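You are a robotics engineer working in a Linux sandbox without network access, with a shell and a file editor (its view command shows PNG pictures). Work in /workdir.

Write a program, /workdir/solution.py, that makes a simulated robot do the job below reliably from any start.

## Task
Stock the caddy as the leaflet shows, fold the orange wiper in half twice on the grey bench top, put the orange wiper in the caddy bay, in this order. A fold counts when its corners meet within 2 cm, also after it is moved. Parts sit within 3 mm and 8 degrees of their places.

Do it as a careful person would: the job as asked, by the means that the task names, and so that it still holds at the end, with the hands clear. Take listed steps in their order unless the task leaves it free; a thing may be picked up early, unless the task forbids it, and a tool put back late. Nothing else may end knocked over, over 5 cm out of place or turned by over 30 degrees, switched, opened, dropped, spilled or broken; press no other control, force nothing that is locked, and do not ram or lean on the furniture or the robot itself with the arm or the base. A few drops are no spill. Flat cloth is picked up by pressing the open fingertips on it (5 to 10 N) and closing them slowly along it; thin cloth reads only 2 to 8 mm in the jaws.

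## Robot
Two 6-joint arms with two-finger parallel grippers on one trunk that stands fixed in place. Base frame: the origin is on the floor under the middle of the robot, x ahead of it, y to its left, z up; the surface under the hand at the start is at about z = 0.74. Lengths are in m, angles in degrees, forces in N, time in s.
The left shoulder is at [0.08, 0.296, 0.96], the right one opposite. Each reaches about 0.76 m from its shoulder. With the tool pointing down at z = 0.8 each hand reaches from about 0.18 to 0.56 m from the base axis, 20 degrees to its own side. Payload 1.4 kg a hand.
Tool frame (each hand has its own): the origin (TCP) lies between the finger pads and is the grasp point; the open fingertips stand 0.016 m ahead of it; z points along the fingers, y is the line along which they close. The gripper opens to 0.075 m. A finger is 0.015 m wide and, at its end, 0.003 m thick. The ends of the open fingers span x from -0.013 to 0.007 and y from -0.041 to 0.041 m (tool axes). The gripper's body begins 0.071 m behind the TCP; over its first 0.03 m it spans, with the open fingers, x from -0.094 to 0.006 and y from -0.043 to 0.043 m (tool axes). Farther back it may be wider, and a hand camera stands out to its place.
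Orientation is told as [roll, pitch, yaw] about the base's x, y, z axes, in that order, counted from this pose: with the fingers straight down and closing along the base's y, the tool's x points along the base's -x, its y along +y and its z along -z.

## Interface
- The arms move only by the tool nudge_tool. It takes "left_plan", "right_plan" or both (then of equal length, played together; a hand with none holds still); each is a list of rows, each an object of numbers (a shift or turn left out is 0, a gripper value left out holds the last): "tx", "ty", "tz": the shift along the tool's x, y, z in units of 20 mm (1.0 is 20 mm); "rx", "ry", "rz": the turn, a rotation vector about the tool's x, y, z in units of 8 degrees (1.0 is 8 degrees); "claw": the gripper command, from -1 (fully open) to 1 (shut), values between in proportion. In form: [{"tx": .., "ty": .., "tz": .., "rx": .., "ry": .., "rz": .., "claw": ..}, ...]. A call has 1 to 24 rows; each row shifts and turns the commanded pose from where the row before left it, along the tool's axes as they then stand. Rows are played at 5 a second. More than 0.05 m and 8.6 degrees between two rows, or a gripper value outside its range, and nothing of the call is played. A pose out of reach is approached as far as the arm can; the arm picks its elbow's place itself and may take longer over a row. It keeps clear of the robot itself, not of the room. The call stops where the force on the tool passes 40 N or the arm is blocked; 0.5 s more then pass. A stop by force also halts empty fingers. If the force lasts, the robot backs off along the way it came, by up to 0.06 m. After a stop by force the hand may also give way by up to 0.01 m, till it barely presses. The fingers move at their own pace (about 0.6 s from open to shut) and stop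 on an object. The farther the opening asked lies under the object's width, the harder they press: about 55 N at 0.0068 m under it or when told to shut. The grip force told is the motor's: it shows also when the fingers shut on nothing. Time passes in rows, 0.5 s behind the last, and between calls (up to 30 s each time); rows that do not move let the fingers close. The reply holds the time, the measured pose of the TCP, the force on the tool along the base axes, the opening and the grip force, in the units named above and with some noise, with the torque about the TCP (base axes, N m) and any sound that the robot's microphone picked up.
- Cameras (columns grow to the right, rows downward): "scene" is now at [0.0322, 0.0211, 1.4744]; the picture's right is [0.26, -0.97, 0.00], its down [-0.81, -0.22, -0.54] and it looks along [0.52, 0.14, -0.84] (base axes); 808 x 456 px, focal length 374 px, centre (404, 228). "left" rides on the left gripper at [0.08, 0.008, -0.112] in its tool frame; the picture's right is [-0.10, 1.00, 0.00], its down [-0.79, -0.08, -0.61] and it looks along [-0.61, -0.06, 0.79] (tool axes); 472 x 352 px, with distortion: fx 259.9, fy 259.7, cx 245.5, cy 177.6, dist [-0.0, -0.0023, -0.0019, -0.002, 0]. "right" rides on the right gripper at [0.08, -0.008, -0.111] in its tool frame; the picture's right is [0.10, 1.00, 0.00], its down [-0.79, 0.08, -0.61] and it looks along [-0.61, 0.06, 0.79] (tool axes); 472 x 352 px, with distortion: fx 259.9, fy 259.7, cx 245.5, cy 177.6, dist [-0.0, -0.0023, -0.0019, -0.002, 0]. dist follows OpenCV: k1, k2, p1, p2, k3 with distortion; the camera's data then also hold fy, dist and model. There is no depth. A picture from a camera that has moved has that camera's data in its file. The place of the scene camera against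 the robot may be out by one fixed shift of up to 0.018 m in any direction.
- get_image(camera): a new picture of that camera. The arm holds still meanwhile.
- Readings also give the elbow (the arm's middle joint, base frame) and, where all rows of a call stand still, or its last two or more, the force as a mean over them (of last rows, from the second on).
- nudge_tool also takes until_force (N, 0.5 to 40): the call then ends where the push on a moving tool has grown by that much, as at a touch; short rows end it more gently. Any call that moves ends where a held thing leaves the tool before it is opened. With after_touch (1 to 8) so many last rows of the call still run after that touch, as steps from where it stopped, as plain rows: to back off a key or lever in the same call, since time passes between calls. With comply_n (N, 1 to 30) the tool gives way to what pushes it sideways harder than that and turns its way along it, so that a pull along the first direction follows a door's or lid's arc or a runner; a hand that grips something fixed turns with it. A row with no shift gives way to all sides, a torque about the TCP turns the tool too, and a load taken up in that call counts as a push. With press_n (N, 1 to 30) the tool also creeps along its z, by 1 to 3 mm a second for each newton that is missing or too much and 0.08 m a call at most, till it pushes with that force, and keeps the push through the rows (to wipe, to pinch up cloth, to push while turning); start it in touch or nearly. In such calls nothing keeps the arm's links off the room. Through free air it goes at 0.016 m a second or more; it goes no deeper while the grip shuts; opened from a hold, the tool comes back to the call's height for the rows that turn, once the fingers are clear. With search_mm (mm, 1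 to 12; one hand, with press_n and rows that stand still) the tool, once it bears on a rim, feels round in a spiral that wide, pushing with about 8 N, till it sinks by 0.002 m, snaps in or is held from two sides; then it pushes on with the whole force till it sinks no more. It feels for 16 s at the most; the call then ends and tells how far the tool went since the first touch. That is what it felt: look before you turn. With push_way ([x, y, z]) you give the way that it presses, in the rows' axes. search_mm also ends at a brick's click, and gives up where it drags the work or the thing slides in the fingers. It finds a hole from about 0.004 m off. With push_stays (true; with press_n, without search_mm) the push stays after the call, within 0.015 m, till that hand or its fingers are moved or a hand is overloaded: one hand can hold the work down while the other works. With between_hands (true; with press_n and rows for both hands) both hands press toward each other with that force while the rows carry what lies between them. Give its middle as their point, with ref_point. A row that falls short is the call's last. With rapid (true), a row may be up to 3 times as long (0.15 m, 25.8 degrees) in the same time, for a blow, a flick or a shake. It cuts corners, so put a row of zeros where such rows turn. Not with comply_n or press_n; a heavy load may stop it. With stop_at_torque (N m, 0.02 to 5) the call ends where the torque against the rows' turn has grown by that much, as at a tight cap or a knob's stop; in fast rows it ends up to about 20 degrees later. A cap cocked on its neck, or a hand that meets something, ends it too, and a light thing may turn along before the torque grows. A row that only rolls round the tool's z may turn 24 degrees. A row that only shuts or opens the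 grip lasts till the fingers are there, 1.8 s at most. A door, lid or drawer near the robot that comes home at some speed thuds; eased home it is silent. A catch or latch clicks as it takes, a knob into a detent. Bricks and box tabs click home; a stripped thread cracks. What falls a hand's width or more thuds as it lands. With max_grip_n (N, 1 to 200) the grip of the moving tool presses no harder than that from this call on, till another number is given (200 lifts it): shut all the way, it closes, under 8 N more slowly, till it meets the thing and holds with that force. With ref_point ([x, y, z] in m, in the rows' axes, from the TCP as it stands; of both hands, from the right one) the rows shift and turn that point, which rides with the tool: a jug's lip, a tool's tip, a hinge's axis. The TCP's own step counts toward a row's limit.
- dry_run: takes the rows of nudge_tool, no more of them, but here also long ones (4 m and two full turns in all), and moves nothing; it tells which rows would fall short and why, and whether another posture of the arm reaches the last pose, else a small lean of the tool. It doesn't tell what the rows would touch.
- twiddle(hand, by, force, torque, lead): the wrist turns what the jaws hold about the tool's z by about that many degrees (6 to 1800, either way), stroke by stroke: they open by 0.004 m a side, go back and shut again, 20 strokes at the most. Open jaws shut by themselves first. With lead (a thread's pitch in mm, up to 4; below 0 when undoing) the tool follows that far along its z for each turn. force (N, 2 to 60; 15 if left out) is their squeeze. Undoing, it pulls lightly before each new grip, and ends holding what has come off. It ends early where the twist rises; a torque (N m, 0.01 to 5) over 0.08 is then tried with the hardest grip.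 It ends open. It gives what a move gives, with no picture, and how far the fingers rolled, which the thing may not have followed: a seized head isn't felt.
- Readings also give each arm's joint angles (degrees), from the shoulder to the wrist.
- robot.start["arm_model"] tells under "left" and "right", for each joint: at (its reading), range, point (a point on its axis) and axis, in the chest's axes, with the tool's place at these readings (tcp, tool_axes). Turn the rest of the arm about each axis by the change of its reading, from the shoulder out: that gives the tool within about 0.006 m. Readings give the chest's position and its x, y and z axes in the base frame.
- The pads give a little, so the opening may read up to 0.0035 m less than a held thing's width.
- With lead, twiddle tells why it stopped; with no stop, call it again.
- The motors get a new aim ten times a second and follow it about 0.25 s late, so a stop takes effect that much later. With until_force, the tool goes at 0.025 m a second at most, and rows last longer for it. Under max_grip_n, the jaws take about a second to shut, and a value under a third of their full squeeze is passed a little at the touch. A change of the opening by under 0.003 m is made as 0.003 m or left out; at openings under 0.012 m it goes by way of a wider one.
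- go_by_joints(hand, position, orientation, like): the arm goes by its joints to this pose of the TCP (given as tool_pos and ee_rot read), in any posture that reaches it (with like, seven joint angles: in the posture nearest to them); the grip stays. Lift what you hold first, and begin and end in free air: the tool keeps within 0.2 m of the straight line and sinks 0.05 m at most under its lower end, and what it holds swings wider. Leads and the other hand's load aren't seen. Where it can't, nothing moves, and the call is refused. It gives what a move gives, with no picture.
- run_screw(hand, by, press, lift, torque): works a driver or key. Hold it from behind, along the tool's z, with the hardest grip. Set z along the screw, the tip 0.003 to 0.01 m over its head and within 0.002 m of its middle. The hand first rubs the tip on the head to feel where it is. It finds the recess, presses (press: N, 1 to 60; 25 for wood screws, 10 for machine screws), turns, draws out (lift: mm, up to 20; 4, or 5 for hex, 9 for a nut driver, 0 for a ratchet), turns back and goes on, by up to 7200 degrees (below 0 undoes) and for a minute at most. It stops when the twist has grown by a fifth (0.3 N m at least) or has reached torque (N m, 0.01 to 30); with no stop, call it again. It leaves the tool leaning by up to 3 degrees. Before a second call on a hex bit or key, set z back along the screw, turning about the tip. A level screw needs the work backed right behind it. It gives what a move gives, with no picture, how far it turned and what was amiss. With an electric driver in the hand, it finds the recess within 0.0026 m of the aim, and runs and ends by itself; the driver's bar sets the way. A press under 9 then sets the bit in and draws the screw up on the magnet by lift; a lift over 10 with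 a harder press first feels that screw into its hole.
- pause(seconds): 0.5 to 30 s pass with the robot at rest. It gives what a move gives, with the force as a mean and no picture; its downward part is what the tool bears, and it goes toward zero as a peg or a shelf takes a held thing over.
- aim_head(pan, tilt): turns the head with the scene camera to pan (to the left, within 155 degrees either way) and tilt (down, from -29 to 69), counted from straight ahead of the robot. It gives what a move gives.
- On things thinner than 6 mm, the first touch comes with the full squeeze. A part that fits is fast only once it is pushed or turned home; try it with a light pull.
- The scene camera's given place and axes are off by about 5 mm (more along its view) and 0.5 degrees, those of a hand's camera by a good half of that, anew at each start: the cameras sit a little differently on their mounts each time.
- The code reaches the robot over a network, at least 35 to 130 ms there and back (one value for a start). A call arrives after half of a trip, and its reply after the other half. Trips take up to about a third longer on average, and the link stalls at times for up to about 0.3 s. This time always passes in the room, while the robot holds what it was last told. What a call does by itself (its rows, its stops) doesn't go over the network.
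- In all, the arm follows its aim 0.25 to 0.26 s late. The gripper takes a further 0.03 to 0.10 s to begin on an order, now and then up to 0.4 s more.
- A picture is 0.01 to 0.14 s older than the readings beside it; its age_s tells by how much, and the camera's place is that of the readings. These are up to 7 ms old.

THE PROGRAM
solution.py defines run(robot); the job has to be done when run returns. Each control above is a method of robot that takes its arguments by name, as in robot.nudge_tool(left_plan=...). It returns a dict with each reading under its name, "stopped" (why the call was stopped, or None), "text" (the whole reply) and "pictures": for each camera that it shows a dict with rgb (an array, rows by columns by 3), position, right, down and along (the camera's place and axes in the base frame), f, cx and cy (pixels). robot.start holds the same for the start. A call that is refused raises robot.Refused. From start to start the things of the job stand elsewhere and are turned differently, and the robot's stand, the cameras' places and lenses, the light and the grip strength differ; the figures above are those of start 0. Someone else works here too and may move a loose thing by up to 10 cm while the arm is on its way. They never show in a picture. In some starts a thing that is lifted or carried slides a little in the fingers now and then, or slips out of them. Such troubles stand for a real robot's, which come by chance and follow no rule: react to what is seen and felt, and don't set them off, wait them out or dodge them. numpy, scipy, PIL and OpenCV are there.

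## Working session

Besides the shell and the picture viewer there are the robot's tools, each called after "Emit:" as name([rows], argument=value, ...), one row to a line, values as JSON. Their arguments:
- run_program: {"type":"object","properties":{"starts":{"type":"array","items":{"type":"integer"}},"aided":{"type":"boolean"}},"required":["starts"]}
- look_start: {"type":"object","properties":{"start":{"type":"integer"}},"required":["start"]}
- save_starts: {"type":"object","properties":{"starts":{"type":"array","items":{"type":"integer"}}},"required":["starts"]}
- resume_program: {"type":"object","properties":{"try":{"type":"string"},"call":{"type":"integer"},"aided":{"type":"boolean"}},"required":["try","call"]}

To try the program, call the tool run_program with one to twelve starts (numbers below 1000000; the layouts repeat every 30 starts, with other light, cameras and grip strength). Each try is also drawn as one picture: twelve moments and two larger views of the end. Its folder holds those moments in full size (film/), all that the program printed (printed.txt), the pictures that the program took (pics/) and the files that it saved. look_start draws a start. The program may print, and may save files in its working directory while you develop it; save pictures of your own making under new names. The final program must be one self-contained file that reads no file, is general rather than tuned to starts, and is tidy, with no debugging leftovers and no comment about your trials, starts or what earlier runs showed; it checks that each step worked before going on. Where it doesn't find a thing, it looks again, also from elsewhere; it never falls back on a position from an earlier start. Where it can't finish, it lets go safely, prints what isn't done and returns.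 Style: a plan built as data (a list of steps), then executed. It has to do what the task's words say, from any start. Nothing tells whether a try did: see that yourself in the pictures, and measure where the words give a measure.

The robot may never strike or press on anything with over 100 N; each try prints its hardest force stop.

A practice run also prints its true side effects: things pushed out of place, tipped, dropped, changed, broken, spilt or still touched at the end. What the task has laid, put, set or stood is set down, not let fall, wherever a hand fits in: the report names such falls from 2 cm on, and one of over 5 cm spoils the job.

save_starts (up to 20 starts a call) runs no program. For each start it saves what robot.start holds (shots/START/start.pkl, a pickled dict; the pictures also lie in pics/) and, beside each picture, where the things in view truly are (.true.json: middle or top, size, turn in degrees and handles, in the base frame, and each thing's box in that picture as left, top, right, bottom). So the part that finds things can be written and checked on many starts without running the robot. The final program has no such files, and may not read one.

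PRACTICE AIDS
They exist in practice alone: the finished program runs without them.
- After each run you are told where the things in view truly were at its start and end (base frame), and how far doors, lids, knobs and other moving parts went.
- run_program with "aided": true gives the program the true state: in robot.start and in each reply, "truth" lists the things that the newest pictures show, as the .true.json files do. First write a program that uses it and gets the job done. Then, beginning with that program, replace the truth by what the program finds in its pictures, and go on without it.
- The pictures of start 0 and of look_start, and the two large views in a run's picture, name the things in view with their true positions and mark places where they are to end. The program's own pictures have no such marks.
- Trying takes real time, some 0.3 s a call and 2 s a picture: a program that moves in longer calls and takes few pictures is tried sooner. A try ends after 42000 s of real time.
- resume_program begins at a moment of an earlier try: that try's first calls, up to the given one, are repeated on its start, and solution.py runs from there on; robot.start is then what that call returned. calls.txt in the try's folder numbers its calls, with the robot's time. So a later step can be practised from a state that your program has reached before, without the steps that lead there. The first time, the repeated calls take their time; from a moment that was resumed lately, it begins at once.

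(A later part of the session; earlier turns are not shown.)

```bash
cd /workdir/dev; grep -n -E " go.gau|go_gauge" ../runs/168_start8/log.txt | cut -c1-190 | head -24; sed -n 1,75p src/25_things.py; ls ../shots | wc -l; cat t_reach.py | head -30
```

```text
9:[95s c54 t97.3] find 25 False go gauge [0.498 0.266 0.74 ] 0.88
22:[102s c58 t105.3] sight 27 go gauge [0.85 0.86] err [-0.1  0.9 -1.1] tilt 0.1 0
118:[297s c186 t278.6] direct go gauge True 0.0 8.8
119:[303s c188 t284.3] sight 61 go gauge [0.65 0.63] err [-1.5 -0.4 -0.7] tilt 0.2 0
120:[305s c190 t286.2] sight 62 go gauge [0.78 0.88] err [-1.1 -1.2 -0.7] tilt 0.1 0
121:[309s c192 t289.6] grip go gauge 0.016 0.0153 [0.3 0.4 0.5]
122:[315s c195 t293.8] held 63 go gauge [ 1.37  1.57  0.81 10.33] err [-0.9 -0.6  7.1] tilt 0.9 1
124:[318s c197 t295.9] held 64 go gauge [1.17 1.37 0.67 5.22] err [-0.2 -0.  12.8] tilt 1.3 1
126:[322s c199 t298.4] over go gau est [-0.3  1.  28.5] true [ 0.1  1.4 16.5] tilt 2 F [ 0.5 -0.2  1.2] lean 33
127:[324s c200 t299.8] in go gau est [-1.   1.2 14.3] true [-0.6  0.8  2.5] tilt 2 F [ 0.5 -0.3  0.5] lean 33
128:[327s c201 t301.0] down go gau est [-1.3  1.  11.5] true [0.1 1.4 0.5] tilt 1 F [ 1.3 -2.8  3.5] lean 34
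129:[330s c203 t302.8] held 65 go gauge [1.23 1.2  0.44 1.28] err [ 0.2 -0.1 12.7] tilt 1.6 2
131:[333s c205 t304.9] over go gau est [-1.7  0.4 28.6] true [-1.4  0.1 16.5] tilt 2 F [-0.  -0.9 -0.3] lean 33
132:[336s c206 t306.2] in go gau est [-2.1  0.3 14.2] true [-1.4  0.2  2.5] tilt 2 F [-0.8  0.5  0.6] lean 33
133:[338s c207 t307.4] down go gau est [-2.1  0.1 11.5] true [-1.4  0.2  0.5] tilt 1 F [ 0.9 -0.6  2.6] lean 34
134:[341s c209 t309.2] held 66 go gauge [1.25 1.21 0.64 1.86] err [0.3 0.9 9.9] tilt 0.2 2
136:[344s c211 t311.2] over go gau est [-1.1 -1.4 22.8] true [-1.4  0.1 12.5] tilt 3 F [0.9 0.1 0. ] lean 33
137:[346s c212 t312.4] in go gau est [-1.2  0.1 14.1] true [-2.   0.9  3.5] tilt 3 F [-0.1 -2.1 -0.1] lean 33
138:[347s c213 t313.6] down go gau est [-1.5 -0.3  9.8] true [-1.3  1.6  0.5] tilt 2 F [1.  0.2 2.1] lean 33
139:[351s c215 t315.4] held 67 go gauge [1.39 1.43 0.8  2.74] err [-1.2  1.5 12.4] tilt 0.6 2
141:[354s c217 t317.6] over go gau est [-1.1  2.4 29.6] true [ 0.1  1.4 17.5] tilt 2 F [-0.9  0.9  0.5] lean 33
142:[356s c218 t319.0] in go gau est [-0.6  1.9 15. ] true [-0.6  0.8  2.5] tilt 2 F [0.  0.  0.3] lean 33
143:[358s c219 t320.2] down go gau est [-1.5  1.5 11.9] true [0.1 1.4 0.5] tilt 2 F [ 1.5 -1.1  4.5] lean 34
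144:[362s c221 t321.9] held 68 go gauge [ 1.2   1.53  0.87 31.18] err [ -2.   -0.6 -18.5] tilt 0.7 3
# ---------------------------------------------------------------- the caddy and its parts

CADDY_HALF = np.array([0.15, 0.10])
BAY_Z, DECK_Z, RIM_Z = BENCH_Z + 0.004, BENCH_Z + 0.023, BENCH_Z + 0.024
BAY_MIDDLE, BAY_HALF = np.array([-0.05, 0.0, 0.0]), 0.096

# How the parts' paints look beside a bench top of (128, 128, 128).
PAINTS = {
    "orange": (160, 94, 36), "blue": (50, 77, 132), "yellow": (175, 138, 33), "white": (200, 190, 181),
    "pink": (145, 90, 106), "brown": (106, 72, 47), "green": (24, 78, 38), "black": (44, 44, 44),
    "red": (118, 25, 21), "purple": (80, 52, 107), "gold": (140, 110, 46), "beige": (155, 143, 122),
    "lens": (143, 160, 164),
}


@dataclass(frozen=True)
class Kind:
    """A part as the leaflet shows it: the step it goes in at, its socket and its shape.

    The shape lists height, radius (both in mm) and the paint of the band that ends there,
    from the foot up; the body's straight side is its first band after the foot's taper.
    """

    name: str
    step: int
    row: int
    column: int
    ring: float
    shape: tuple
    label: tuple = (0, 0)

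    @property
    def socket(self):
        """The socket's mouth in the caddy's frame."""
        return np.array([(0.121, 0.072)[self.row], 0.037 * (2 - self.column), DECK_Z])

    @cached_property
    def heights(self):
        return np.array([band[0] for band in self.shape]) / 1000

    @cached_property
    def radii(self):
        return np.array([band[1] for band in self.shape]) / 1000

    @property
    def paint(self):
        return self.shape[2][2]

    @property
    def radius(self):
        return self.radii[2]

    @property
    def length(self):
        return self.heights[-1]

    @property
    def shoulder(self):
        return self.heights[self.radii >= self.radius].max()

    def seat(self, caddy):
        return Part(self, at_height(carry(caddy, self.socket), BAY_Z), seated=True)

    def radius_at(self, heights):
        return np.interp(heights, self.heights, self.radii)


def body(paint, radius, height):
    return (0, radius - 1.5, None), (1.5, radius, paint), (height, radius, paint)


def brush(handle, bristles):
    return body(handle, 10, 49) + ((55, 7, handle), (62, 6.8, None), (80, 8.5, bristles), (82, 6.5, bristles),
                                   (82, 0, bristles))

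30
from lib import *
from lib import _D,_CAL
import glob
def setup(run,call):
    d=f'../runs/{run}'; c=_pk.load(open(glob.glob(d+'/s*_cal.pkl')[0],'rb')) if 0 else __import__('pickle').load(open(glob.glob(d+'/s*_cal.pkl')[0],'rb'))
    vs=[load_view(f) for f in sorted(glob.glob(d+'/v*_scene.pkl'))]; v=[v for v in vs if v.calls<=call][-1]; _D.truth=v.truth
    room=dev_room(c['caddy']); return room,v
def why(room,hand,pinch):
    for heading in wrapped(heading_of(pinch.way)+np.array([-90,90])):
        if pinch.facing@level(heading)<0: continue
        for lean in range(-30,56,10):
            h=Hold(replace(pinch,facing=level(heading)),heading,lean); P=np.array([h.pose(),h.pose(0),shifted(h.pose(),0.04*UP)])
            fits=room.arms[hand].reaches(P[:,:3,3],P[:,:3,:3],0.012,5); cl=[room.clearance(balls_at(hand,p,pinch.opening*(k!=1))) for k,p in enumerate(P)]
            tw=wrapped(heading_of(P[:,:3,1])-90-heading_of(P[:,:3,3]-arm_root(hand)))
            print(hand,np.round(pinch.place[:2],3),round(heading),lean,fits,np.round(cl,3),np.round(tw))
if __name__=='__main__':
  for run,call in (('168_start15',262),('168_start3',229)):
    room,v=setup(run,call); e=side_edge(Outline(v,z=BENCH_Z+0.002),'left'); print(run,room.caddy[:2,3],room.front)
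    why(room,'left',gather(e.corners['left']+STOW_GAP*e.along,e.inward,e.along,4))
  room,v=setup('168_start2',112); hem=Hem.near(Outline(v)); print(room.caddy[:2,3])
  for h,p in corner_pleats(hem,hem.corners).items(): why(room,h,p[0])
```

```bash
cd /workdir/dev; python3 full.py 3 0.9 168_start25:1,7 168_start8:63,64,68,69 2>&1 | tail -3; sed -n 75,148p src/25_things.py; cat src/35_parts.py
```

```text
def gauge(paint):
    return body(paint, 8, 45) + ((48, 5, paint), (48, 2.8, paint), (65, 2.8, None), (65, 0, None))


KINDS = [
    Kind("oil bottle", 2, 0, 0, 0.0168, body("orange", 15, 54) + (
        (62, 8.3, "orange"), (69, 8.3, "red"), (73, 2.8, "red"), (88, 1.2, "red"), (88, 0, "red")), (22, 43)),
    Kind("spirit bottle", 2, 0, 1, 0.0158, body("blue", 14, 56) + (
        (63, 8, "blue"), (75, 8, "white"), (75, 0, "white")), (22, 43)),
    Kind("grease pot", 2, 0, 2, 0.0158, body("yellow", 14, 40) + (
        (40, 14.5, "yellow"), (49, 14.5, "yellow"), (49, 0, "yellow")), (19, 37)),
    Kind("polish bottle", 3, 0, 3, 0.0147, body("white", 13, 51) + (
        (57, 8, "white"), (69, 8, "black"), (69, 0, "black")), (22, 42)),
    Kind("swab tube", 3, 0, 4, 0.0127, body("pink", 11, 71) + (
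        (71, 11.5, "pink"), (80, 11.5, "white"), (80, 0, "white")), (28, 50)),
    Kind("brass brush", 4, 1, 0, 0.0117, brush("brown", "gold")),
    Kind("go gauge", 4, 1, 1, 0.0097, gauge("green")),
    Kind("loupe", 4, 1, 2, 0.0137, body("black", 12, 40) + ((42, 11, "black"), (42, 0, "lens"))),
    Kind("no-go gauge", 5, 1, 3, 0.0097, gauge("red")),
    Kind("bristle brush", 5, 1, 4, 0.0118, brush("purple", "beige")),
]


@dataclass
class Part:
    """Where a part is: the middle of its foot and the unit vector toward its top; sure if seen from close by."""

    kind: Kind
    foot: np.ndarray
    axis: np.ndarray = field(default_factory=UP.copy)
    seated: bool = False
    sure: bool = False

    @property
    def middle(self):
        return self.foot + self.axis * self.kind.length / 2

    @property
    def tilt(self):
        return np.degrees(np.arccos(np.clip(self.axis[2], -1, 1)))

    def moved(self, motion):
        return replace(self, foot=carry(motion, self.foot), axis=motion[:3, :3] @ self.axis)

    def frame(self, across=(0.5, 0.5, 0.7)):
        """A pose at the foot with z toward the top and y toward across; one for each row of across."""
        x = unit(np.cross(across, self.axis))
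        frame = np.tile(pose_of(self.foot), x.shape[:-1] + (1, 1))
        frame[..., :3, :3] = np.stack(np.broadcast_arrays(x, np.cross(self.axis, x), self.axis), -1)
        return frame

    def apart(self, other):
        """The most that a point of the part's axis lies from the same point of another place."""
        return max(np.linalg.norm(self.foot - other.foot + height * (self.axis - other.axis)) for height in (0, self.kind.length))

    def distance(self, points):
        """How far points lie outside the part."""
        offsets = points - self.foot
        along = offsets @ self.axis
        aside = np.sqrt(np.maximum((offsets**2).sum(-1) - along**2, 0))
        kind = self.kind
        stages = (kind.radii.max(), min(kind.shoulder + 0.004, kind.length)), (kind.radii[3:].max(), kind.length)
        gaps = [(aside - radius, np.maximum(along - top, -along)) for radius, top in stages]
        return np.min([np.minimum(np.maximum(a, b), 0) + np.hypot(np.maximum(a, 0), np.maximum(b, 0))
                       for a, b in gaps], 0)


def caddy_pose(x, y, heading):
    """The caddy's frame: on the floor under its middle, x toward the deck."""
    return pose_of([x, y, 0], Rotation.from_euler("z", heading, degrees=True).as_matrix())


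# ---------------------------------------------------------------- finding parts


def brightness(rgb):
    return np.log(np.asarray(rgb, np.float32) + 20).mean(-1, keepdims=True)


class PaintMaps:
    """For each paint, how much each pixel of a view looks like it: 1 at best, 0 like the bench."""

    def __init__(self, view):
        self.view, self.maps = view, {}
        rgb = view.smooth * np.float32(128 / bench_colour(view))
        shrink = 4 if view.tool is None else 12
        light = brightness(rgb)
        plain = (np.linalg.norm(tint(rgb), axis=-1) < 0.15) & (np.abs(light[..., 0] - np.log(148)) < 0.55)
        small = cv2.resize(np.where(plain, light[..., 0], np.float32(np.log(148))), None, fx=1 / shrink,
                           fy=1 / shrink, interpolation=cv2.INTER_AREA)
        around = cv2.resize(ndimage.median_filter(small, 9), rgb.shape[1::-1])
        self.features = np.concatenate([tint(rgb), light - around[..., None]], -1)

    def __getitem__(self, paint):
        if paint not in self.maps:
            hue = tint(PAINTS[paint])
            scale = np.float32([1, 1, 1, 0.3 if np.linalg.norm(hue) > 0.12 else 0.8])
            want = np.r_[hue, brightness(PAINTS[paint]) - np.log(148)].astype(np.float32) * scale
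            seen = self.features * scale
            share = seen @ want / (want @ want)
            stray = ((seen**2).sum(-1) - share**2 * (want @ want)) / (want @ want + 0.1)
            short = np.maximum(1 - share, 0) if paint in ("white", "black") else 1 - share
            self.maps[paint] = np.clip(1 - short**2 - 8 * stray, -0.3, 1).astype(np.float32)
        return self.maps[paint]


paints_of = lru_cache(1)(PaintMaps)


def across_view(feet, axes, eye, height):
    """At parts' axes: the directions toward the eye and to the side, and how steeply it looks down."""
    sight = unit(eye - feet - axes * height)
    steep = (sight * axes).sum(-1, keepdims=True)
    toward = unit(sight - steep * axes)
    return toward, np.cross(axes, toward), steep[..., 0]


def match_part(maps, kind, feet, axis, hidden):
    """How well the kind's paints fit a view with its foot at each of these places: about 1 at best."""
    view = maps.view
    toward, side, steep = across_view(feet, axis, view.eye, kind.length / 2)

    def values(paint, spots):
        height, radius, angle = np.array(spots).T[..., None]
        points = feet[:, None] + axis * height + radius * (np.cos(angle) * toward[:, None] + np.sin(angle) * side[:, None])
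        seen = ~hidden(points)
        return view.sample(view.project(points), maps[paint]) * seen, seen

    total, area = np.zeros((2, len(feet)))
    for (low, inner, _), (high, outer, paint) in zip(kind.shape, kind.shape[1:]):
        count = 1 + int((high - low) / 9)
        spots = [((low + s * (high - low)) / 1000, (inner + s * (outer - inner)) / 1000, angle)
                 for s in (np.arange(count) + 0.5) / count if not kind.label[0] < low + s * (high - low) < kind.label[1]
                 for angle in ((-0.6, 0, 0.6) if outer else (0, 1.6, 3.1, 4.7))]
        if paint and spots:
            facing = (inner + outer) * (high - low) * np.sqrt(1 - steep**2) + np.pi / 2 * (inner**2 - outer**2) * steep
            facing = np.maximum(facing, 0) * (1 if paint == kind.paint else 2)
            fits, seen = values(paint, spots)
            total += facing * fits.mean(1)
            area += facing * (0.25 + 0.75 * seen.mean(1))
    blur = 2.5 * np.linalg.norm(view.eye - feet.mean(0)) / view.focal[0]
    beside = [(share * kind.heights[2], kind.radius + 0.002 + blur, angle)
              for share in (0.3, 0.6, 0.9) for angle in (-np.pi / 2, np.pi / 2)]
    return total / np.maximum(area, 1e-6) - 0.8 * np.maximum(values(kind.paint, beside)[0], 0).mean(1)


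def best_match(maps, part, shifts, axes, hidden, pivot=0.0):
    """The best fitting of a part's places after shifts, with other axes about a height; and its score."""
    pivots = part.foot + pivot * part.axis + shifts
    scores = np.array([match_part(maps, part.kind, pivots - pivot * axis, axis, hidden) for axis in axes])
    turn, shift = np.unravel_index(scores.argmax(), scores.shape)
    return replace(part, foot=pivots[shift] - pivot * axes[turn], axis=axes[turn]), scores.max()


def part_outline(part, view):
    """Points on a part's outline in a view, and the outward normals in the picture."""
    kind = part.kind
    toward, side, _ = across_view(part.foot, part.axis, view.eye, kind.length / 2)
    heights = np.concatenate([np.arange(low + 0.001, high - 0.0005, 0.002) for low, high, change in
                              zip(kind.heights, kind.heights[1:], np.diff(kind.radii)) if abs(change) < 0.002])
    heights, signs = np.tile(heights, 2)[:, None], np.repeat([-1, 1], len(heights))[:, None]
    radii = kind.radius_at(heights)
    outward = unit(signs * side + toward * radii / np.linalg.norm(np.cross(view.eye - part.foot, part.axis)))
    points = part.foot + heights * part.axis + radii * outward
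    pixels, normals = image_normals(view, points, part.axis)
    normals *= np.sign(((view.project(points + 1e-3 * outward) - pixels) * normals).sum(1, keepdims=True))
    up = unit(view.project(part.middle) - view.project(part.foot))
    turns = np.radians(np.linspace(-60, 60, 13))[:, None]
    for rims, sign in ((slice(0, 2), -1), (slice(-3, -1), 1)):
        rim = rings_of(part, 72)[rims].reshape(-1, 3)
        ways = sign * (np.cos(turns) * up + np.sin(turns) * [up[1], -up[0]])
        points, normals = np.r_[points, rim[(view.project(rim) @ ways.T).argmax(0)]], np.r_[normals, ways]
    return points, normals


def rings_of(part, count):
    """Points round each of the part's rims."""
    around = level(np.arange(count) * 360 / count)
    return carry(part.frame(), part.kind.heights[:, None, None] * UP + part.kind.radii[:, None, None] * around)


def edge_marks(view, pixels, normals, reach):
    """The sharpest change of colour along each normal, and whether there is one."""
    steps = np.arange(-reach, reach + 0.1, 0.5)
    inner, outer = (view.sample(pixels[:, None] + (steps + aside)[:, None] * normals[:, None], view.smooth)
                    for aside in (-0.8, 0.8))
    change = inner - outer
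    change -= 0.5 * change.mean(-1, keepdims=True)
    offsets, strength, found = peaks(np.linalg.norm(change, axis=-1), steps)
    return pixels + offsets[:, None] * normals, found & (strength > 4)


def fit_part(view, part, hidden, prior):
    """Fit a part's outline to a view; returns the part and the share of its free outline that was seen.

    prior(part) gives the misses, in standard deviations, of what else is known.
    """
    for reach in (4, 3, 2, 1.5):
        frame, (points, normals) = part.frame(), part_outline(part, view)
        seen, found = edge_marks(view, view.project(points), normals, reach)
        free = ~hidden(points)
        points, seen, normals = (each[found & free] for each in (carry(np.linalg.inv(frame), points), seen, normals))

        def placed(five):
            pose = frame @ small_motion(np.r_[five[:3] / 1000, np.radians(five[3:]), 0])
            return replace(part, foot=pose[:3, 3], axis=pose[:3, 2]), ((view.project(carry(pose, points)) - seen) * normals).sum(1)

        def misses(five):
            moved, edges = placed(five)
            return np.r_[np.sign(edges) * reach / 3 * np.sqrt(np.log1p((edges * 3 / reach) ** 2)), prior(moved)]

        part, edges = placed(least_squares(misses, np.zeros(5), max_nfev=10).x)
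    return part, (np.abs(edges) < 1.0).sum() / max(free.sum(), 40)


def cover(view, parts=(), grow=2, arms=True):
    """A test for points that lie outside a view, or in it where the robot or these parts show."""
    mask = np.zeros(view.rgb.shape[:2], np.uint8)
    solids = [np.r_[low, high] for rings in (rings_of(part, 18) for part in parts) for low, high in zip(rings, rings[1:])]
    if view.tool is not None:
        solids += [carry(view.tool, [(x, side * (view.opening / 2 + out), z) for z, far_x, thick in FINGER_SHAPE
                                     for x in (0.007, far_x) for out in (0, thick)]) for side in (-1, 1)]
        solids.append(carry(view.tool, list(product((-0.094, 0.008), (-0.06, 0.06), (-0.062, -0.1)))))
    else:
        solids.append(np.array(list(product(*zip(np.maximum(TRUNK[0], (0, -1, 0)), np.add(TRUNK[1], 0.005))))))
    for middles, radii in view.arms_in_view if arms else ():
        solids += list(middles[:, None] + (1.3 * radii[:, None, None] + 0.005) * level(np.arange(0, 360, 30)) @ view.pose[:3, :3].T)
    for solid in solids:
        if ((solid - view.eye) @ view.pose[:3, 2] > 0.01).all():
            cv2.fillConvexPoly(mask, cv2.convexHull(np.round(view.project(solid)).astype(np.int32)), 1)
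    mask = cv2.dilate(mask, np.ones((2 * grow + 1,) * 2, np.uint8))

    def hidden(points):
        pixels = view.project(points)
        return (view.sample(pixels, mask) > 0) | ~view.inside(pixels)

    return hidden
```

View /workdir/view/v.png

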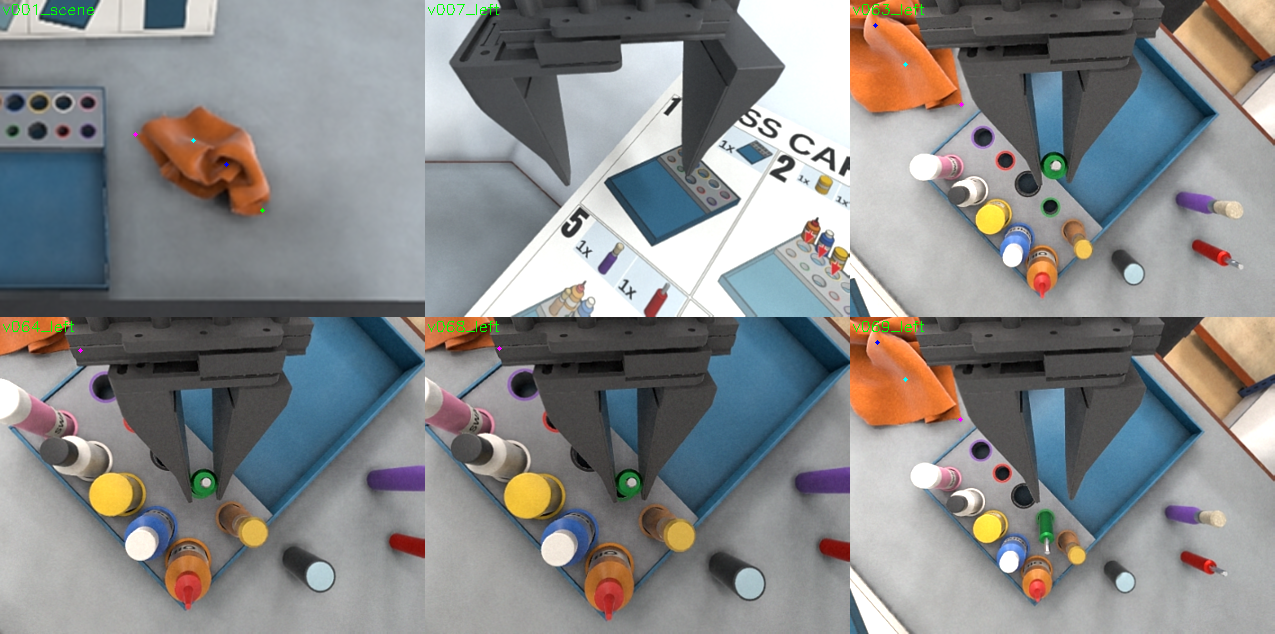

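```bash
cd /workdir/dev; sed -i 's/edge_marks/ply_marks/' src/60_wiper.py; grep -ho "^def [a-z_]*\|^class [A-Za-z]*" src/*.py | sort | uniq -d; grep -l held136 *.py; cat $(grep -l held136 *.py | head -2); grep -n "def viewpoints" -A22 src/*.py; grep -h "\] held " ../runs/1[3-9]*/log.txt | wc -l
```

```text
r15.py
r8.py
from tu import *
import lib
lib.dbg_part=lambda *a:None
H=pickle.load(open('held136.pkl','rb')); rng=np.random.default_rng(0); t0=time.time()
for slide,kn in ((0,0),(.005,0),(.012,0),(0,10)):
    E=[]
    for h in H:
        v=V(h[0],h[1]); p=Part(KN[h[2]],h[3]); ac=v.tool[:3,1]; fw=unit(np.cross(ac,UP)); st=replace(p,foot=p.foot+rng.normal()*1.2e-3*fw+slide*UP)
        if kn: st=st.moved(pose_of(v.tool[:3,3])@small_motion(np.r_[0,0,0,ac*np.radians(kn)*rng.choice([-1,1])])@pose_of(-v.tool[:3,3]))
        q=sight_held(v,st.moved(np.linalg.inv(v.tool)),kn>0).moved(v.tool); d=q.foot-p.foot; E.append([d@fw,d@ac,d[2],q.tilt/1e3])
    E=1e3*np.array(E); print(slide,kn,np.round(E.mean(0),1),np.round(E.std(0),1),np.round(np.abs(E).max(0),1),round(time.time()-t0))
from tu import *
H=pickle.load(open('held136.pkl','rb'))
ims=[]
hs=sorted([h for h in H if h[5]>38],key=lambda h:-h[5])
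seen=set()
for h in hs:
    if (h[0],h[2]) in seen: continue
    seen.add((h[0],h[2])); v=V(h[0],h[1]); c=v.project(h[3]+0.004*UP); z=6
    Mx=np.c_[-z*np.eye(2),np.array([240,130])+z*c]
    ims.append(cv2.warpAffine((v.rgb*1.3).clip(0,255),Mx,(480,300),flags=cv2.INTER_CUBIC).clip(0,255).astype('uint8')[...,::-1].copy())
mont(ims[:8],'/workdir/view/v.png',4,1)
src/30_deck.py:244:def viewpoints(room, hand, target):
src/30_deck.py-245-    """Tool poses, well clear of everything, from which the hand's camera sees a point from close by."""
src/30_deck.py-246-    twist, lean, roll, distance, aside = np.array(list(product(
src/30_deck.py-247-        range(-100, 101, 20), range(-15, 76, 15), (-40, -20, 0, 20, 40), np.arange(0.18, 0.4, 0.05), (-0.25, 0, 0.25)))).T
src/30_deck.py-248-    axes = tool_axes(heading_of(target - arm_root(hand)) + twist, lean, roll)
src/30_deck.py-249-    sights = unit(np.einsum("nij,jn->ni", axes, [0 * aside - 0.36, aside, 0 * aside + 0.93]))
src/30_deck.py-250-    points = target - distance[:, None] * sights - axes @ CAMERA_PLACE
src/30_deck.py-251-    fits = room.arms[hand].reaches(points, axes, 0.025, 12) & (sights[:, 2] < -0.55) & (points[:, 2] > BENCH_Z + 0.135)
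src/30_deck.py-252-    points, axes, distance = points[fits], axes[fits], distance[fits]
src/30_deck.py-253-    middles, radii = balls = arm_balls(hand, points, axes, FULL_OPENING)
src/30_deck.py-254-    free = ((replace(room, parts={}).clearance(balls) > 0.05) & ((middles[..., 2] - radii).min(1) > BENCH_Z + 0.125)
src/30_deck.py-255-            & (balls_apart(balls, balls_at(other(hand), park_pose(other(hand)))) > 0.07))
src/30_deck.py-256-    free &= distance <= max([0.29, *np.sort(distance[free])[:45]])
src/30_deck.py-257-    return np.array([pose_of(point, each) for point, each in zip(points[free], axes[free])])
src/30_deck.py-258-
src/30_deck.py-259-
src/30_deck.py-260-def deck_viewpoints(room, hand, count=11):
src/30_deck.py-261-    """Viewpoints of the deck in postures as unlike as can be."""
src/30_deck.py-262-    poses = viewpoints(room, hand, carry(room.caddy, [0.096, 0.0, DECK_Z]))
src/30_deck.py-263-    angles = solve_arm(hand, poses[:, :3, 3], poses[:, :3, :3])[0] * [2, 1.5, 1, 1.3, 1.3, 0.7]
src/30_deck.py-264-    apart = cdist(angles, angles)
src/30_deck.py-265-    chosen = [apart.sum(1).argmin()]
src/30_deck.py-266-    while len(chosen) < count:
500
```

```bash
cd /workdir/dev; cat > r16.py <<'E'
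from tu import *
import lib
lib.dbg_part=lambda *a:None
H=pickle.load(open('held136.pkl','rb')); rng=np.random.default_rng(0); t0=time.time()
def new(view,held):
    hidden, maps, part = cover(view), paints_of(view), held.moved(view.tool)
    across, pivot = view.tool[:3, 1], (PAD_POINTS[0] - held.foot) @ held.axis
    fits = []
    for slide in SL:
        start=part.moved(pose_of(-slide*UP))
        def prior(each):
            shift = each.foot - start.foot + pivot * (each.axis - start.axis)
            return np.r_[shift / [0.0012, 0.0012, 0.004], shift @ across / 0.001, (each.axis - start.axis) / 0.015]
        fitted, share = fit_part(view, start, hidden, prior)
        fits.append((share + WM*match_part(maps, part.kind, fitted.foot[None], fitted.axis, hidden)[0] + 0.05 * (slide==0), share, fitted))
    _, share, fitted = max(fits, key=lambda fit: fit[0])
    return fitted.moved(np.linalg.inv(view.tool)) if share > 0.5 else held
SL=(0,0.006,0.012,0.018); WM=float(sys.argv[1]); f=new if WM>=0 else sight_held
for slide in (0,.009,.017):
    E=[]
    for h in H[::2]:
        v=V(h[0],h[1]); p=Part(KN[h[2]],h[3]); ac=v.tool[:3,1]; fw=unit(np.cross(ac,UP)); st=replace(p,foot=p.foot+rng.normal()*0.8e-3*fw+slide*UP)
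        q=f(v,st.moved(np.linalg.inv(v.tool))).moved(v.tool); d=q.foot-p.foot; E.append([1e3*d@fw,1e3*d[2],np.degrees(np.arccos(unit(v.eye-p.middle)[2]))])
    E=np.array(E); print(slide,[(lo,int(m.sum()),np.round(E[m,:2].std(0),1).tolist(),int((abs(E[m,1])>5).sum())) for lo,hi in ((0,8),(8,16),(16,24),(24,90)) for m in [(E[:,2]>=lo)&(E[:,2]<hi)]],round(time.time()-t0))
E
export OMP_NUM_THREADS=1; (python3 r16.py -1 > /tmp/a4.txt 2>&1 &  python3 r16.py 0.5 > /tmp/a2.txt 2>&1; wait); cat /tmp/a4.txt /tmp/a2.txt
grep -h "\] held " ../runs/1[3-9]*/log.txt | python3 -c "
import sys,re,numpy as np
o=[]
for l in sys.stdin:
    m=re.findall(r'\[([-\d. e]+)\]',l)
    if len(m)==2: o.append([float(m[0].split()[-1]),float(m[1].split()[2])])
o=np.array(o); print(len(o),sorted(o[(o[:,0]>6)|(abs(o[:,1])>5)].tolist()))"
```

```text
Traceback (most recent call last):
  File "/workdir/dev/r16.py", line 18, in <module>
    SL=(0,0.006,0.012,0.018); WM=float(sys.argv[1]); f=new if WM>=0 else sight_held
                                       ^^^
NameError: name 'sys' is not defined. Did you forget to import 'sys'?
Traceback (most recent call last):
  File "/workdir/dev/r16.py", line 18, in <module>
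    SL=(0,0.006,0.012,0.018); WM=float(sys.argv[1]); f=new if WM>=0 else sight_held
                                       ^^^
NameError: name 'sys' is not defined. Did you forget to import 'sys'?
500 [[0.25, 5.1], [0.29, 5.7], [0.34, 13.3], [0.4, 6.2], [0.47, 5.7], [0.61, 6.3], [0.63, -16.9], [0.65, 6.4], [0.66, 6.4], [0.67, 5.3], [0.7, 6.4], [0.71, 5.2], [0.78, 11.9], [0.81, 5.1], [0.87, 7.3], [0.91, 5.3], [0.92, -6.7], [0.93, 7.9], [0.99, 11.6], [1.08, 6.2], [1.28, 12.7], [1.32, 13.9], [1.46, 13.4], [1.49, 5.3], [1.5, 10.7], [1.52, 10.2], [1.56, 6.1], [1.7, 12.3], [1.86, 9.9], [1.99, 5.5], [2.07, 7.0], [2.14, 5.3], [2.26, 5.3], [2.31, 6.3], [2.43, 7.3], [2.5, -6.2], [2.53, 11.3], [2.55, 8.6], [2.57, -6.4], [2.65, 6.0], [2.74, 12.4], [2.91, -7.9], [3.3, 9.3], [3.32, 6.9], [3.68, 5.5], [4.26, 6.8], [4.6, 5.4], [4.71, 8.3], [5.22, 12.8], [5.24, 14.1], [5.38, 5.3], [5.94, 5.2], [6.03, 1.7], [6.03, 5.3], [6.09, 0.8], [6.51, 5.4], [6.6, 11.5], [6.71, -0.6], [6.75, 1.1], [7.26, 7.2], [7.54, 6.8], [7.65, 6.4], [7.84, 4.9], [7.86, 9.0], [7.88, 7.2], [8.17, 0.5], [8.3, 2.1], [8.64, 5.7], [9.38, 8.3], [9.69, 8.0], [9.88, -7.1], [10.33, 7.1], [10.84, 9.1], [10.91, 9.0], [11.05, 9.4], [11.15, 15.5], [11.22, 1.1], [11.44, -15.9], [11.5, 12.3], [11.69, -10.2], [11.69, -7.2], [11.72, -7.3], [11.84, 6.6], [11.89, 3.6], [11.92, 0.1], [12.09, 119.8], [12.63, 11.9], [12.76, 11.6], [12.97, -1.2], [13.26, 10.1], [13.44, 10.3], [13.78, 12.6], [14.19, -0.5], [14.52, 20.1], [14.85, 8.5], [16.19, 136.9], [17.66, 21.4], [19.75, 6.0], [19.99, 13.6], [22.17, 16.2], [24.11, -5.6], [24.58, -5.5], [24.87, 12.7], [25.12, 5.7], [25.71, 8.0], [25.72, 12.5], [25.88, 10.0], [26.05, 8.6], [26.05, 12.4], [26.2, -27.9], [26.92, 6.8], [28.12, 12.5], [28.18, 11.7], [28.66, 12.3], [29.53, 12.9], [31.18, -18.5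], [31.66, 8.4], [32.23, 18.9], [32.86, 9.5], [32.87, 149.3], [33.54, 16.8], [40.49, 93.6]]
```

```bash
cd /workdir/dev; sed -i 's/^import lib/import lib,sys/' r16.py; export OMP_NUM_THREADS=1; (python3 r16.py -1 > /tmp/a4.txt 2>&1 &  python3 r16.py 0.5 > /tmp/a2.txt 2>&1; wait); cat /tmp/a4.txt /tmp/a2.txt; grep -c "\] held " ../runs/1[3-9]*/log.txt | grep -v ":0" | sed 's/..\/runs\///; s/.log.txt//' | tr '\n' ' '
```

```text
Traceback (most recent call last):
  File "/workdir/dev/r16.py", line 23, in <module>
    q=f(v,st.moved(np.linalg.inv(v.tool))).moved(v.tool); d=q.foot-p.foot; E.append([1e3*d@fw,1e3*d[2],np.degrees(np.arccos(unit(v.eye-p.middle)[2]))])
      ~^^^^^^^^^^^^^^^^^^^^^^^^^^^^^^^^^^^
  File "/workdir/dev/lib.py", line 1696, in sight_held
    fitted, share = fit_part(view, start, hidden, prior)
                    ~~~~~~~~^^^^^^^^^^^^^^^^^^^^^^^^^^^^
  File "/workdir/dev/lib.py", line 1088, in fit_part
    seen, found = edge_marks(view, view.project(points), normals, reach)
                  ~~~~~~~~~~^^^^^^^^^^^^^^^^^^^^^^^^^^^^^^^^^^^^^^^^^^^^
TypeError: edge_marks() takes 1 positional argument but 4 were given
Traceback (most recent call last):
  File "/workdir/dev/r16.py", line 23, in <module>
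    q=f(v,st.moved(np.linalg.inv(v.tool))).moved(v.tool); d=q.foot-p.foot; E.append([1e3*d@fw,1e3*d[2],np.degrees(np.arccos(unit(v.eye-p.middle)[2]))])
      ~^^^^^^^^^^^^^^^^^^^^^^^^^^^^^^^^^^^
  File "/workdir/dev/r16.py", line 14, in new
    fitted, share = fit_part(view, start, hidden, prior)
                    ~~~~~~~~^^^^^^^^^^^^^^^^^^^^^^^^^^^^
  File "/workdir/dev/lib.py", line 1088, in fit_part
    seen, found = edge_marks(view, view.project(points), normals, reach)
                  ~~~~~~~~~~^^^^^^^^^^^^^^^^^^^^^^^^^^^^^^^^^^^^^^^^^^^^
TypeError: edge_marks() takes 1 positional argument but 4 were given
136_start0:20 136_start1:7 136_start10:16 136_start15:15 136_start2:10 136_start22:20 136_start25:11 136_start3:20 136_start4:21 136_start5:20 136_start6:8 136_start7:3 137_start1:20 137_start15:23 137_start2:6 137_start25:20 137_start5:22 137_start6:25 143_start15:26 143_start3:22 143_start5:21 143_start6:53 168_start25:20 168_start8:26 168_start9:45 
```

```bash
cd /workdir/dev; python3 build.py; export OMP_NUM_THREADS=1; (python3 r16.py -1 > /tmp/a4.txt 2>&1 &  python3 r16.py 0.5 > /tmp/a2.txt 2>&1; wait); tail -n 4 /tmp/a4.txt /tmp/a2.txt; grep -E "\] (held|down|grip|TROUBLE)" ../runs/168_start9/log.txt | sed -E 's/^\[[0-9]+s c[0-9]+ t[0-9.]+\] //' | cut -c1-110 | sed -n 1,60p
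```

```text
==> /tmp/a4.txt <==
  ret = um.true_divide(
0 [(0, 0, [nan, nan], 0), (8, 0, [nan, nan], 0), (16, 0, [nan, nan], 0), (24, 46, [1.1, 1.0], 0)] 4
0.009 [(0, 0, [nan, nan], 0), (8, 0, [nan, nan], 0), (16, 0, [nan, nan], 0), (24, 46, [1.2, 3.5], 6)] 9
0.017 [(0, 0, [nan, nan], 0), (8, 0, [nan, nan], 0), (16, 0, [nan, nan], 0), (24, 46, [1.0, 5.6], 6)] 13

==> /tmp/a2.txt <==
  ret = um.true_divide(
0 [(0, 0, [nan, nan], 0), (8, 0, [nan, nan], 0), (16, 0, [nan, nan], 0), (24, 46, [1.0, 0.8], 0)] 7
0.009 [(0, 0, [nan, nan], 0), (8, 0, [nan, nan], 0), (16, 0, [nan, nan], 0), (24, 46, [1.2, 1.0], 0)] 13
0.017 [(0, 0, [nan, nan], 0), (8, 0, [nan, nan], 0), (16, 0, [nan, nan], 0), (24, 46, [1.0, 0.8], 0)] 20
grip oil bottle 0.03 0.0291 [0.6 0.1 0.4]
held 32 oil bottle [1.79 1.72 0.96 2.22] err [-0.6 -0.5 -0.6] tilt 0.6 0
held 33 oil bottle [1.83 1.78 0.97 0.5 ] err [-0.9 -0.2  0.1] tilt 0.8 1
down oil bo est [ 1.2  0.8 -0.4] true [ 1.5  1.7 -0. ] tilt 0 F [ 0.8 -0.4  2. ] lean 25
grip spirit bottle 0.028 0.0275 [ 0.4 -1.4  0.4]
held 37 spirit bottle [1.36 1.3  0.92 4.64] err [-1.6  1.3  4.6] tilt 1.1 2
held 38 spirit bottle [1.19 1.17 0.86 0.48] err [-1.6  1.2  4. ] tilt 0.6 1
held 39 spirit bottle [1.47 1.36 0.99 0.19] err [-2.   0.7  3.4] tilt 0.2 1
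held 40 spirit bottle [1.38 1.21 0.95 0.53] err [-1.4  0.7  3.8] tilt 0.3 0
held 41 spirit bottle [1.17 0.86 0.81 1.17] err [-1.7  1.5  3.9] tilt 0.3 0
held 42 spirit bottle [1.36 1.27 0.9  1.62] err [-1.5  1.4  4. ] tilt 0.4 1
held 43 spirit bottle [1.11 1.01 0.8  1.32] err [-0.2  2.2  4.5] tilt 0.7 0
held 44 spirit bottle [1.36 1.22 0.88 1.42] err [-1.4  1.2  4.3] tilt 0.9 1
held 45 spirit bottle [1.2  1.08 0.83 1.34] err [-1.5  0.5  5. ] tilt 1.3 1
held 46 spirit bottle [0.88 0.9  0.61 6.6 ] err [-1.8  0.8 11.5] tilt 0.8 1
held 47 spirit bottle [1.02 0.37 0.78 0.78] err [-11.9  -0.4   2.1] tilt 89.6 88
held 48 spirit bottle [1.12 0.82 0.78 0.82] err [-11.3  -0.4   1.4] tilt 90.3 89
TROUBLE spirit_bottle the spirit bottle does not go into its socket
grip spirit bottle 0.028 0.0274 [2.9 1.3 0.4]
held 53 spirit bottle [1.48 1.39 0.9  5.02] err [-0.3  1.2  4.1] tilt 1.2 1
held 54 spirit bottle [1.24 1.15 0.77 1.99] err [-0.3  2.4  5.5] tilt 1.0 2
held 55 spirit bottle [1.42 1.33 0.9  2.32] err [-1.8  0.9  2.8] tilt 0.8 2
held 56 spirit bottle [1.46 1.34 0.89 0.77] err [-1.5  0.4  3.3] tilt 0.4 1
held 57 spirit bottle [1.42 1.3  0.88 0.65] err [-1.2  0.9  4.4] tilt 0.5 0
held 58 spirit bottle [1.34 1.29 0.8  0.73] err [-0.6  1.7  4.5] tilt 1.6 0
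held 59 spirit bottle [1.22 1.15 0.79 0.67] err [-1.9 -1.1  5.3] tilt 1.4 1
held 60 spirit bottle [1.25 1.12 0.78 0.25] err [-0.9  1.3  5.1] tilt 0.6 1
held 61 spirit bottle [1.47 1.34 0.88 0.31] err [-0.5  1.3  4.8] tilt 0.4 1
held 62 spirit bottle [1.29 0.94 0.89 0.71] err [-0.4  0.8  5.2] tilt 0.8 2
held 63 spirit bottle [1.38 1.18 0.87 0.66] err [-2.5 -0.1  6.4] tilt 0.3 2
held 64 spirit bottle [1.39 1.19 0.87 0.4 ] err [-2.5 -0.3  6.2] tilt 0.4 2
TROUBLE spirit_bottle the spirit bottle does not go into its socket
grip spirit bottle 0.028 0.027 [ 0.9  1.6 -0.6]
held 70 spirit bottle [1.35 1.28 0.73 1.82] err [-1.1 -2.8 -1.8] tilt 0.4 1
held 71 spirit bottle [0.63 0.55 0.54 0.92] err [-0.  -1.7 -1.1] tilt 1.2 1
down spirit est [ 1.5 -0.1  3. ] true [0.2 1.  4.5] tilt 1 F [ 0.2  0.1 -0.5] lean 30
grip grease pot 0.028 0.0279 [-0.5 -0.1 -1.1]
held 75 grease pot [1.84 1.79 0.93 1.  ] err [-0.4 -1.3 -0.2] tilt 0.8 1
held 76 grease pot [0.37 0.32 0.38 1.21] err [-0.6 -0.7 -0.9] tilt 1.1 1
down grease est [ 0.9 -0.3  0.8] true [0.1 2.  2.5] tilt 1 F [0.6 0.4 0. ] lean 40
grip polish bottle 0.026 0.0252 [-0.7 -0.1  0.4]
held 80 polish bottle [0.97 0.93 0.77 1.18] err [-0.2 -1.3 -0.5] tilt 0.6 0
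held 81 polish bottle [0.59 0.54 0.56 0.51] err [-0.4 -1.  -1.6] tilt 0.4 1
down polish est [ 2.4  0.1 -1. ] true [1.2 0.7 0.5] tilt 1 F [-0.3 -0.4  0.2] lean 35
grip swab tube 0.022 0.0214 [ 4.1  2.4 -0.5]
held 85 swab tube [1.37 1.16 0.93 3.08] err [-0.4  0.2  0.7] tilt 0.4 0
held 86 swab tube [1.33 1.24 0.91 0.75] err [-1.  -0.4  0.1] tilt 0.5 0
down swab t est [-0.   0.7 -0.2] true [ 1.1  0.8 -0. ] tilt 0 F [-0.6  0.3  1.9] lean 55
grip brass brush 0.02 0.0192 [-1.4 -0.6 -0.9]
held 90 brass brush [1.54 1.49 0.96 1.03] err [-0.2  0.3  0.4] tilt 0.4 0
held 91 brass brush [1.48 1.43 0.92 0.54] err [-0.9  0.  -0.2] tilt 0.4 0
down brass  est [0.9 1.  0. ] true [ 2.   0.3 -0. ] tilt 0 F [-0.7 -0.2  2.9] lean 19
grip go gauge 0.016 0.015 [-1.2 -0.4 -0.4]
held 95 go gauge [1.76 1.71 0.96 2.55] err [ 0.2 -1.7 -2.2] tilt 1.7 1
held 96 go gauge [1.02 0.87 0.7  0.63] err [-0.9 -1.4 -3.5] tilt 0.4 1
down go gau est [-1.4 -1.5 13.5] true [-3.1 -0.5 17.5] tilt 1 F [ 0.3 -0.8  9.8] lean 13
held 97 go gauge [0.86 0.77 0.6  2.07] err [-1.  -0.8 -1.3] tilt 1.1 2
down go gau est [0.8 0.7 0.4] true [-0.7  2.1  1.5] tilt 0 F [ 0.3 -0.4 -0.8] lean 14
grip loupe 0.024 0.0231 [-1.1 -0.7 -0.2]
held 101 loupe [1.44 1.39 0.7  3.62] err [-1.  -0.5  0.9] tilt 0.6 1
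```

```bash
cd /workdir/dev; grep -E "\] (over|in|down) spirit" ../runs/168_start9/log.txt | sed -E 's/^\[[0-9]+s c[0-9]+ t[0-9.]+\] //' | cut -c1-110 | sed -n 1,12p; grep -hE "\] in " ../runs/{143,168}*/log.txt | python3 -c "
import sys,re,numpy as np
o=[]
for l in sys.stdin:
    m=[np.array(x.split(),float) for x in re.findall(r'\[([-\d. e]+)\]',l)]
    if len(m)==3: o.append([m[0][2],m[1][2],m[2][2]])
o=np.array(o)
for lo,hi in ((0,11),(11,12),(12,13),(13,14),(14,15),(15,16),(16,17),(17,18),(18,20),(20,30)):
    m=(o[:,0]>=lo)&(o[:,0]<hi); print(lo,m.sum(),'true<16.5:',(o[m,1]<16.5).sum(),np.round(o[m,2].mean(),1))"; python3 full.py 3 0.9 168_start9:37,38,39
```

```text
over spirit est [-1.7 -1.8 24.1] true [-3.1 -2.9 20.5] tilt 1 F [-1.   0.7 -0.3] lean 41
in spirit est [-2.4 -2.9 20.7] true [-3.2 -3.8 17.5] tilt 2 F [-0.1  0.6  1.4] lean 42
over spirit est [-0.4 -2.2 24.3] true [-1.2 -3.9 20.5] tilt 1 F [-0.3 -0.3 -0.2] lean 41
in spirit est [-1.9 -2.5 20.8] true [-2.2 -3.9 17.5] tilt 1 F [2.3 1.1 3.9] lean 41
over spirit est [-1.1  0.6 22.9] true [-2.1 -2.9 19.5] tilt 0 F [-1.1  0.7 -0.4] lean 40
in spirit est [-1.2  1.7 19.2] true [-1.1 -1.9 16.5] tilt 1 F [1.1 2.1 2.3] lean 41
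over spirit est [ 0.4 -0.6 24.7] true [ 2.  -0.1 21.5] tilt 0 F [0.4 0.2 0. ] lean 41
in spirit est [-0.9 -0.6 15.7] true [ 1.  -0.  13.5] tilt 1 F [-0.2  0.5  0.2] lean 41
over spirit est [-0.1  1.  22.1] true [-2.9  1.2 17.5] tilt 0 F [-0.  -0.8  0.1] lean 41
in spirit est [-2.6 -5.7 21.5] true [-5.2 -4.7 18.5] tilt 2 F [-0.1  2.1  1.9] lean 41
over spirit est [ 0.8  0.6 22.8] true [ 2.9 -2.2 18.5] tilt 1 F [-0.1 -0.6 -0.2] lean 41
in spirit est [-1.3  0.2 15.7] true [ 0.9 -2.  11.5] tilt 2 F [0.7 1.3 1.2] lean 42
0 29 true<16.5: 28 0.1
11 17 true<16.5: 17 0.2
12 8 true<16.5: 8 0.0
13 12 true<16.5: 11 0.8
14 10 true<16.5: 4 1.3
15 14 true<16.5: 11 1.3
16 10 true<16.5: 1 2.1
17 7 true<16.5: 0 1.5
18 8 true<16.5: 0 2.7
20 16 true<16.5: 1 4.0
```

View /workdir/view/v.png

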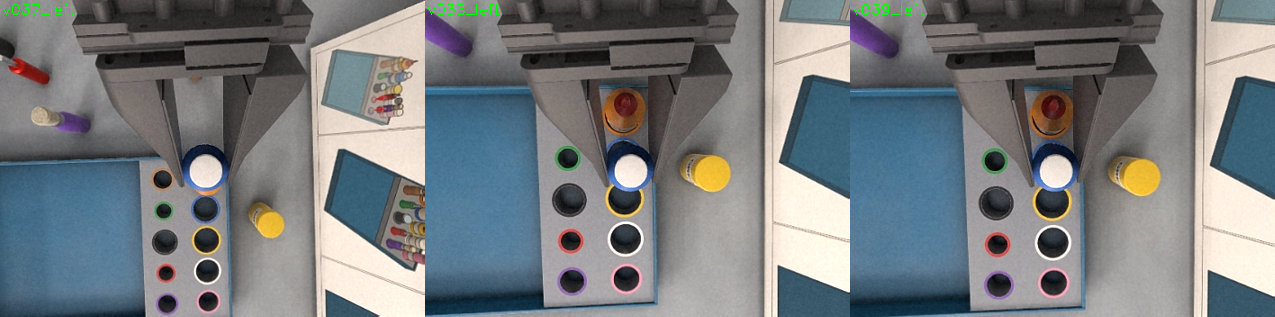

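```bash
cd /workdir/dev; cat > /tmp/e.py <<'E'
from ed import *
between(ST,"    for start in (part, best_match","    return fitted.moved(np.linalg.inv(view.tool))",'''    for slide in (0, 0.006, 0.012, 0.018):
        start = part.moved(pose_of(-slide * UP))

        def prior(each):
            shift = each.foot - start.foot + pivot * (each.axis - start.axis)
            return np.r_[shift / [0.0012, 0.0012, 0.003 if slide else 0.001], shift @ across / 0.001, (each.axis - start.axis) / 0.015]

        fitted, share = fit_part(view, start, hidden, prior)
        fits.append((share + match_part(maps, part.kind, fitted.foot[None], fitted.axis, hidden)[0] / 2 - 0.07 * bool(slide), share, fitted))
    _, share, fitted = max(fits, key=lambda fit: fit[0])
    dbg_part('held', view, None, fitted, *[fit[0] for fit in fits], share, 1e3 * fitted.apart(part))  #dbg
''')
sub(ST,'''    """The ways in which a part may lie in the tool's frame, and what each costs."""''','''    """The ways in which a part may lie in the tool's frame, and what each costs; the camera had best not look along its axis."""''')
sub(ST,"cost + (angle / 40) ** 2)","cost + (angle / 40) ** 2 + 10 * max(axis @ unit(CAMERA_PLACE - point), 0) ** 40)")
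between(ST,"def sink","def put_down",'''def sink(rig, room, way, seat, slack):
    """Lower the held part from over its socket into it, to within a slack; where it meets the deck, lift it again and tell so."""
    def rise():
        return room.held.moved(rig.arms[PART_HAND].pose).foot[2] - seat.foot[2]

    go(rig, way.pose(seat, OVER - 0.002), way.pose(seat, OVER - 0.005), step=0.004)
    go(rig, way.pose(seat, OVER - 0.007), way.pose(seat, OVER - 0.009), step=0.004, touching=rise() < 0.023)
    dbg_sink('over', rig, room, seat)  #dbg
    go(rig, way.pose(seat, 0.009), step=0.004, touching=True)
    dbg_sink('in', rig, room, seat)  #dbg
    if rise() < 0.015:
        go(rig, way.pose(seat, -0.004), step=0.006, touching=True)
        dbg_sink('down', rig, room, seat)  #dbg
    if rise() < -0.002:
        go(rig, way.pose(seat, -0.009), step=0.006, touching=True)
    if rise() < slack:
        return True
    go(rig, way.pose(seat, OVER + 0.012), way.pose(seat, OVER), step=0.012, rest=1)
    return False


''')
sub(ST,"    kind = place.kind\n    travel(rig, room, {PART_HAND: way_with_held","    kind, taken = place.kind, room.held\n    travel(rig, room, {PART_HAND: way_with_held")
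sub(ST,"for aside in FEELING_ROUND:","for count, aside in enumerate(FEELING_ROUND):")
sub(ST,"replace(place, foot=place.foot + aside)):","replace(place, foot=place.foot + aside), min(0.007 + 0.001 * count, 0.012)):")
sub(ST,'''        room.parts[kind] = seen
''','''        room.parts[kind] = seen
    elif count > 1 or way.held.apart(taken) > 0.006:
        room.parts[kind].sure = False
        inspect_parts(rig, room, [carry(rig.arms[PART_HAND].pose, CAMERA_PLACE)])
''')
sub(ST,"let go and see that it is there.","let go and see that it is there.\n\n    A part that has slid, or was hard to get in, is looked at from a second side too.\n    ")
sub(SV,'''def inspect_parts(rig, room):
    """Look from close by at the parts that are not sure, and forget those that do not show."""
    eyes, failures, glimpsed = [], [], set()''','''def inspect_parts(rig, room, eyes=()):
    """Look from close by, and not from eyes, at the parts that are not sure; forget those that do not show."""
    eyes, failures, glimpsed = list(eyes), [], set()''')
sub(SV,"np.linalg.norm(eye - earlier) < 0.07","np.linalg.norm(eye - earlier) < 0.1")
sub(SV,"(box_distance(on_board, *LEAFLET_BOX) < 0.005)","(box_distance(on_board, *LEAFLET_BOX) < 0.005 + 0.3 * local[..., 0])")
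E
PYTHONPATH=. python3 /tmp/e.py; python3 build.py; export OMP_NUM_THREADS=1; python3 r16.py -1 2>&1 | tail -3; cat > /tmp/t.py <<'E'
from lib import *
import glob
v=load_view('../runs/168_start25/v001_scene.pkl'); room=find_room(v,{h:Arm(h) for h in SIDE}); print(room.leaflet[:3,3],heading_of(room.leaflet[:3,0]),v.truth.get('leaflet'))
p,a=open_places(v,room); print(PART_CHART.read(a.astype(float),np.array([[0.79,0.232,0.74]])))
im=v.rgb.clip(0,255).astype(np.uint8)[...,::-1].copy(); px=v.project(p[::4,::4][a[::4,::4]]).round().astype(int); ok=v.inside(px); im[px[ok,1],px[ok,0]]=(0,255,0); cv2.imwrite('../view/v.png',im)
E
PYTHONPATH=. python3 /tmp/t.py
```

```text
0 [(0, 0, [nan, nan], 0), (8, 0, [nan, nan], 0), (16, 0, [nan, nan], 0), (24, 46, [1.0, 0.7], 0)] 6
0.009 [(0, 0, [nan, nan], 0), (8, 0, [nan, nan], 0), (16, 0, [nan, nan], 0), (24, 46, [1.3, 1.0], 0)] 12
0.017 [(0, 0, [nan, nan], 0), (8, 0, [nan, nan], 0), (16, 0, [nan, nan], 0), (24, 46, [1.0, 0.8], 0)] 18Traceback (most recent call last):
  File "/tmp/t.py", line 1, in <module>
    from lib import *
  File "/workdir/dev/lib.py", line 15, in <module>
    import cv2
ModuleNotFoundError: No module named 'cv2'
```

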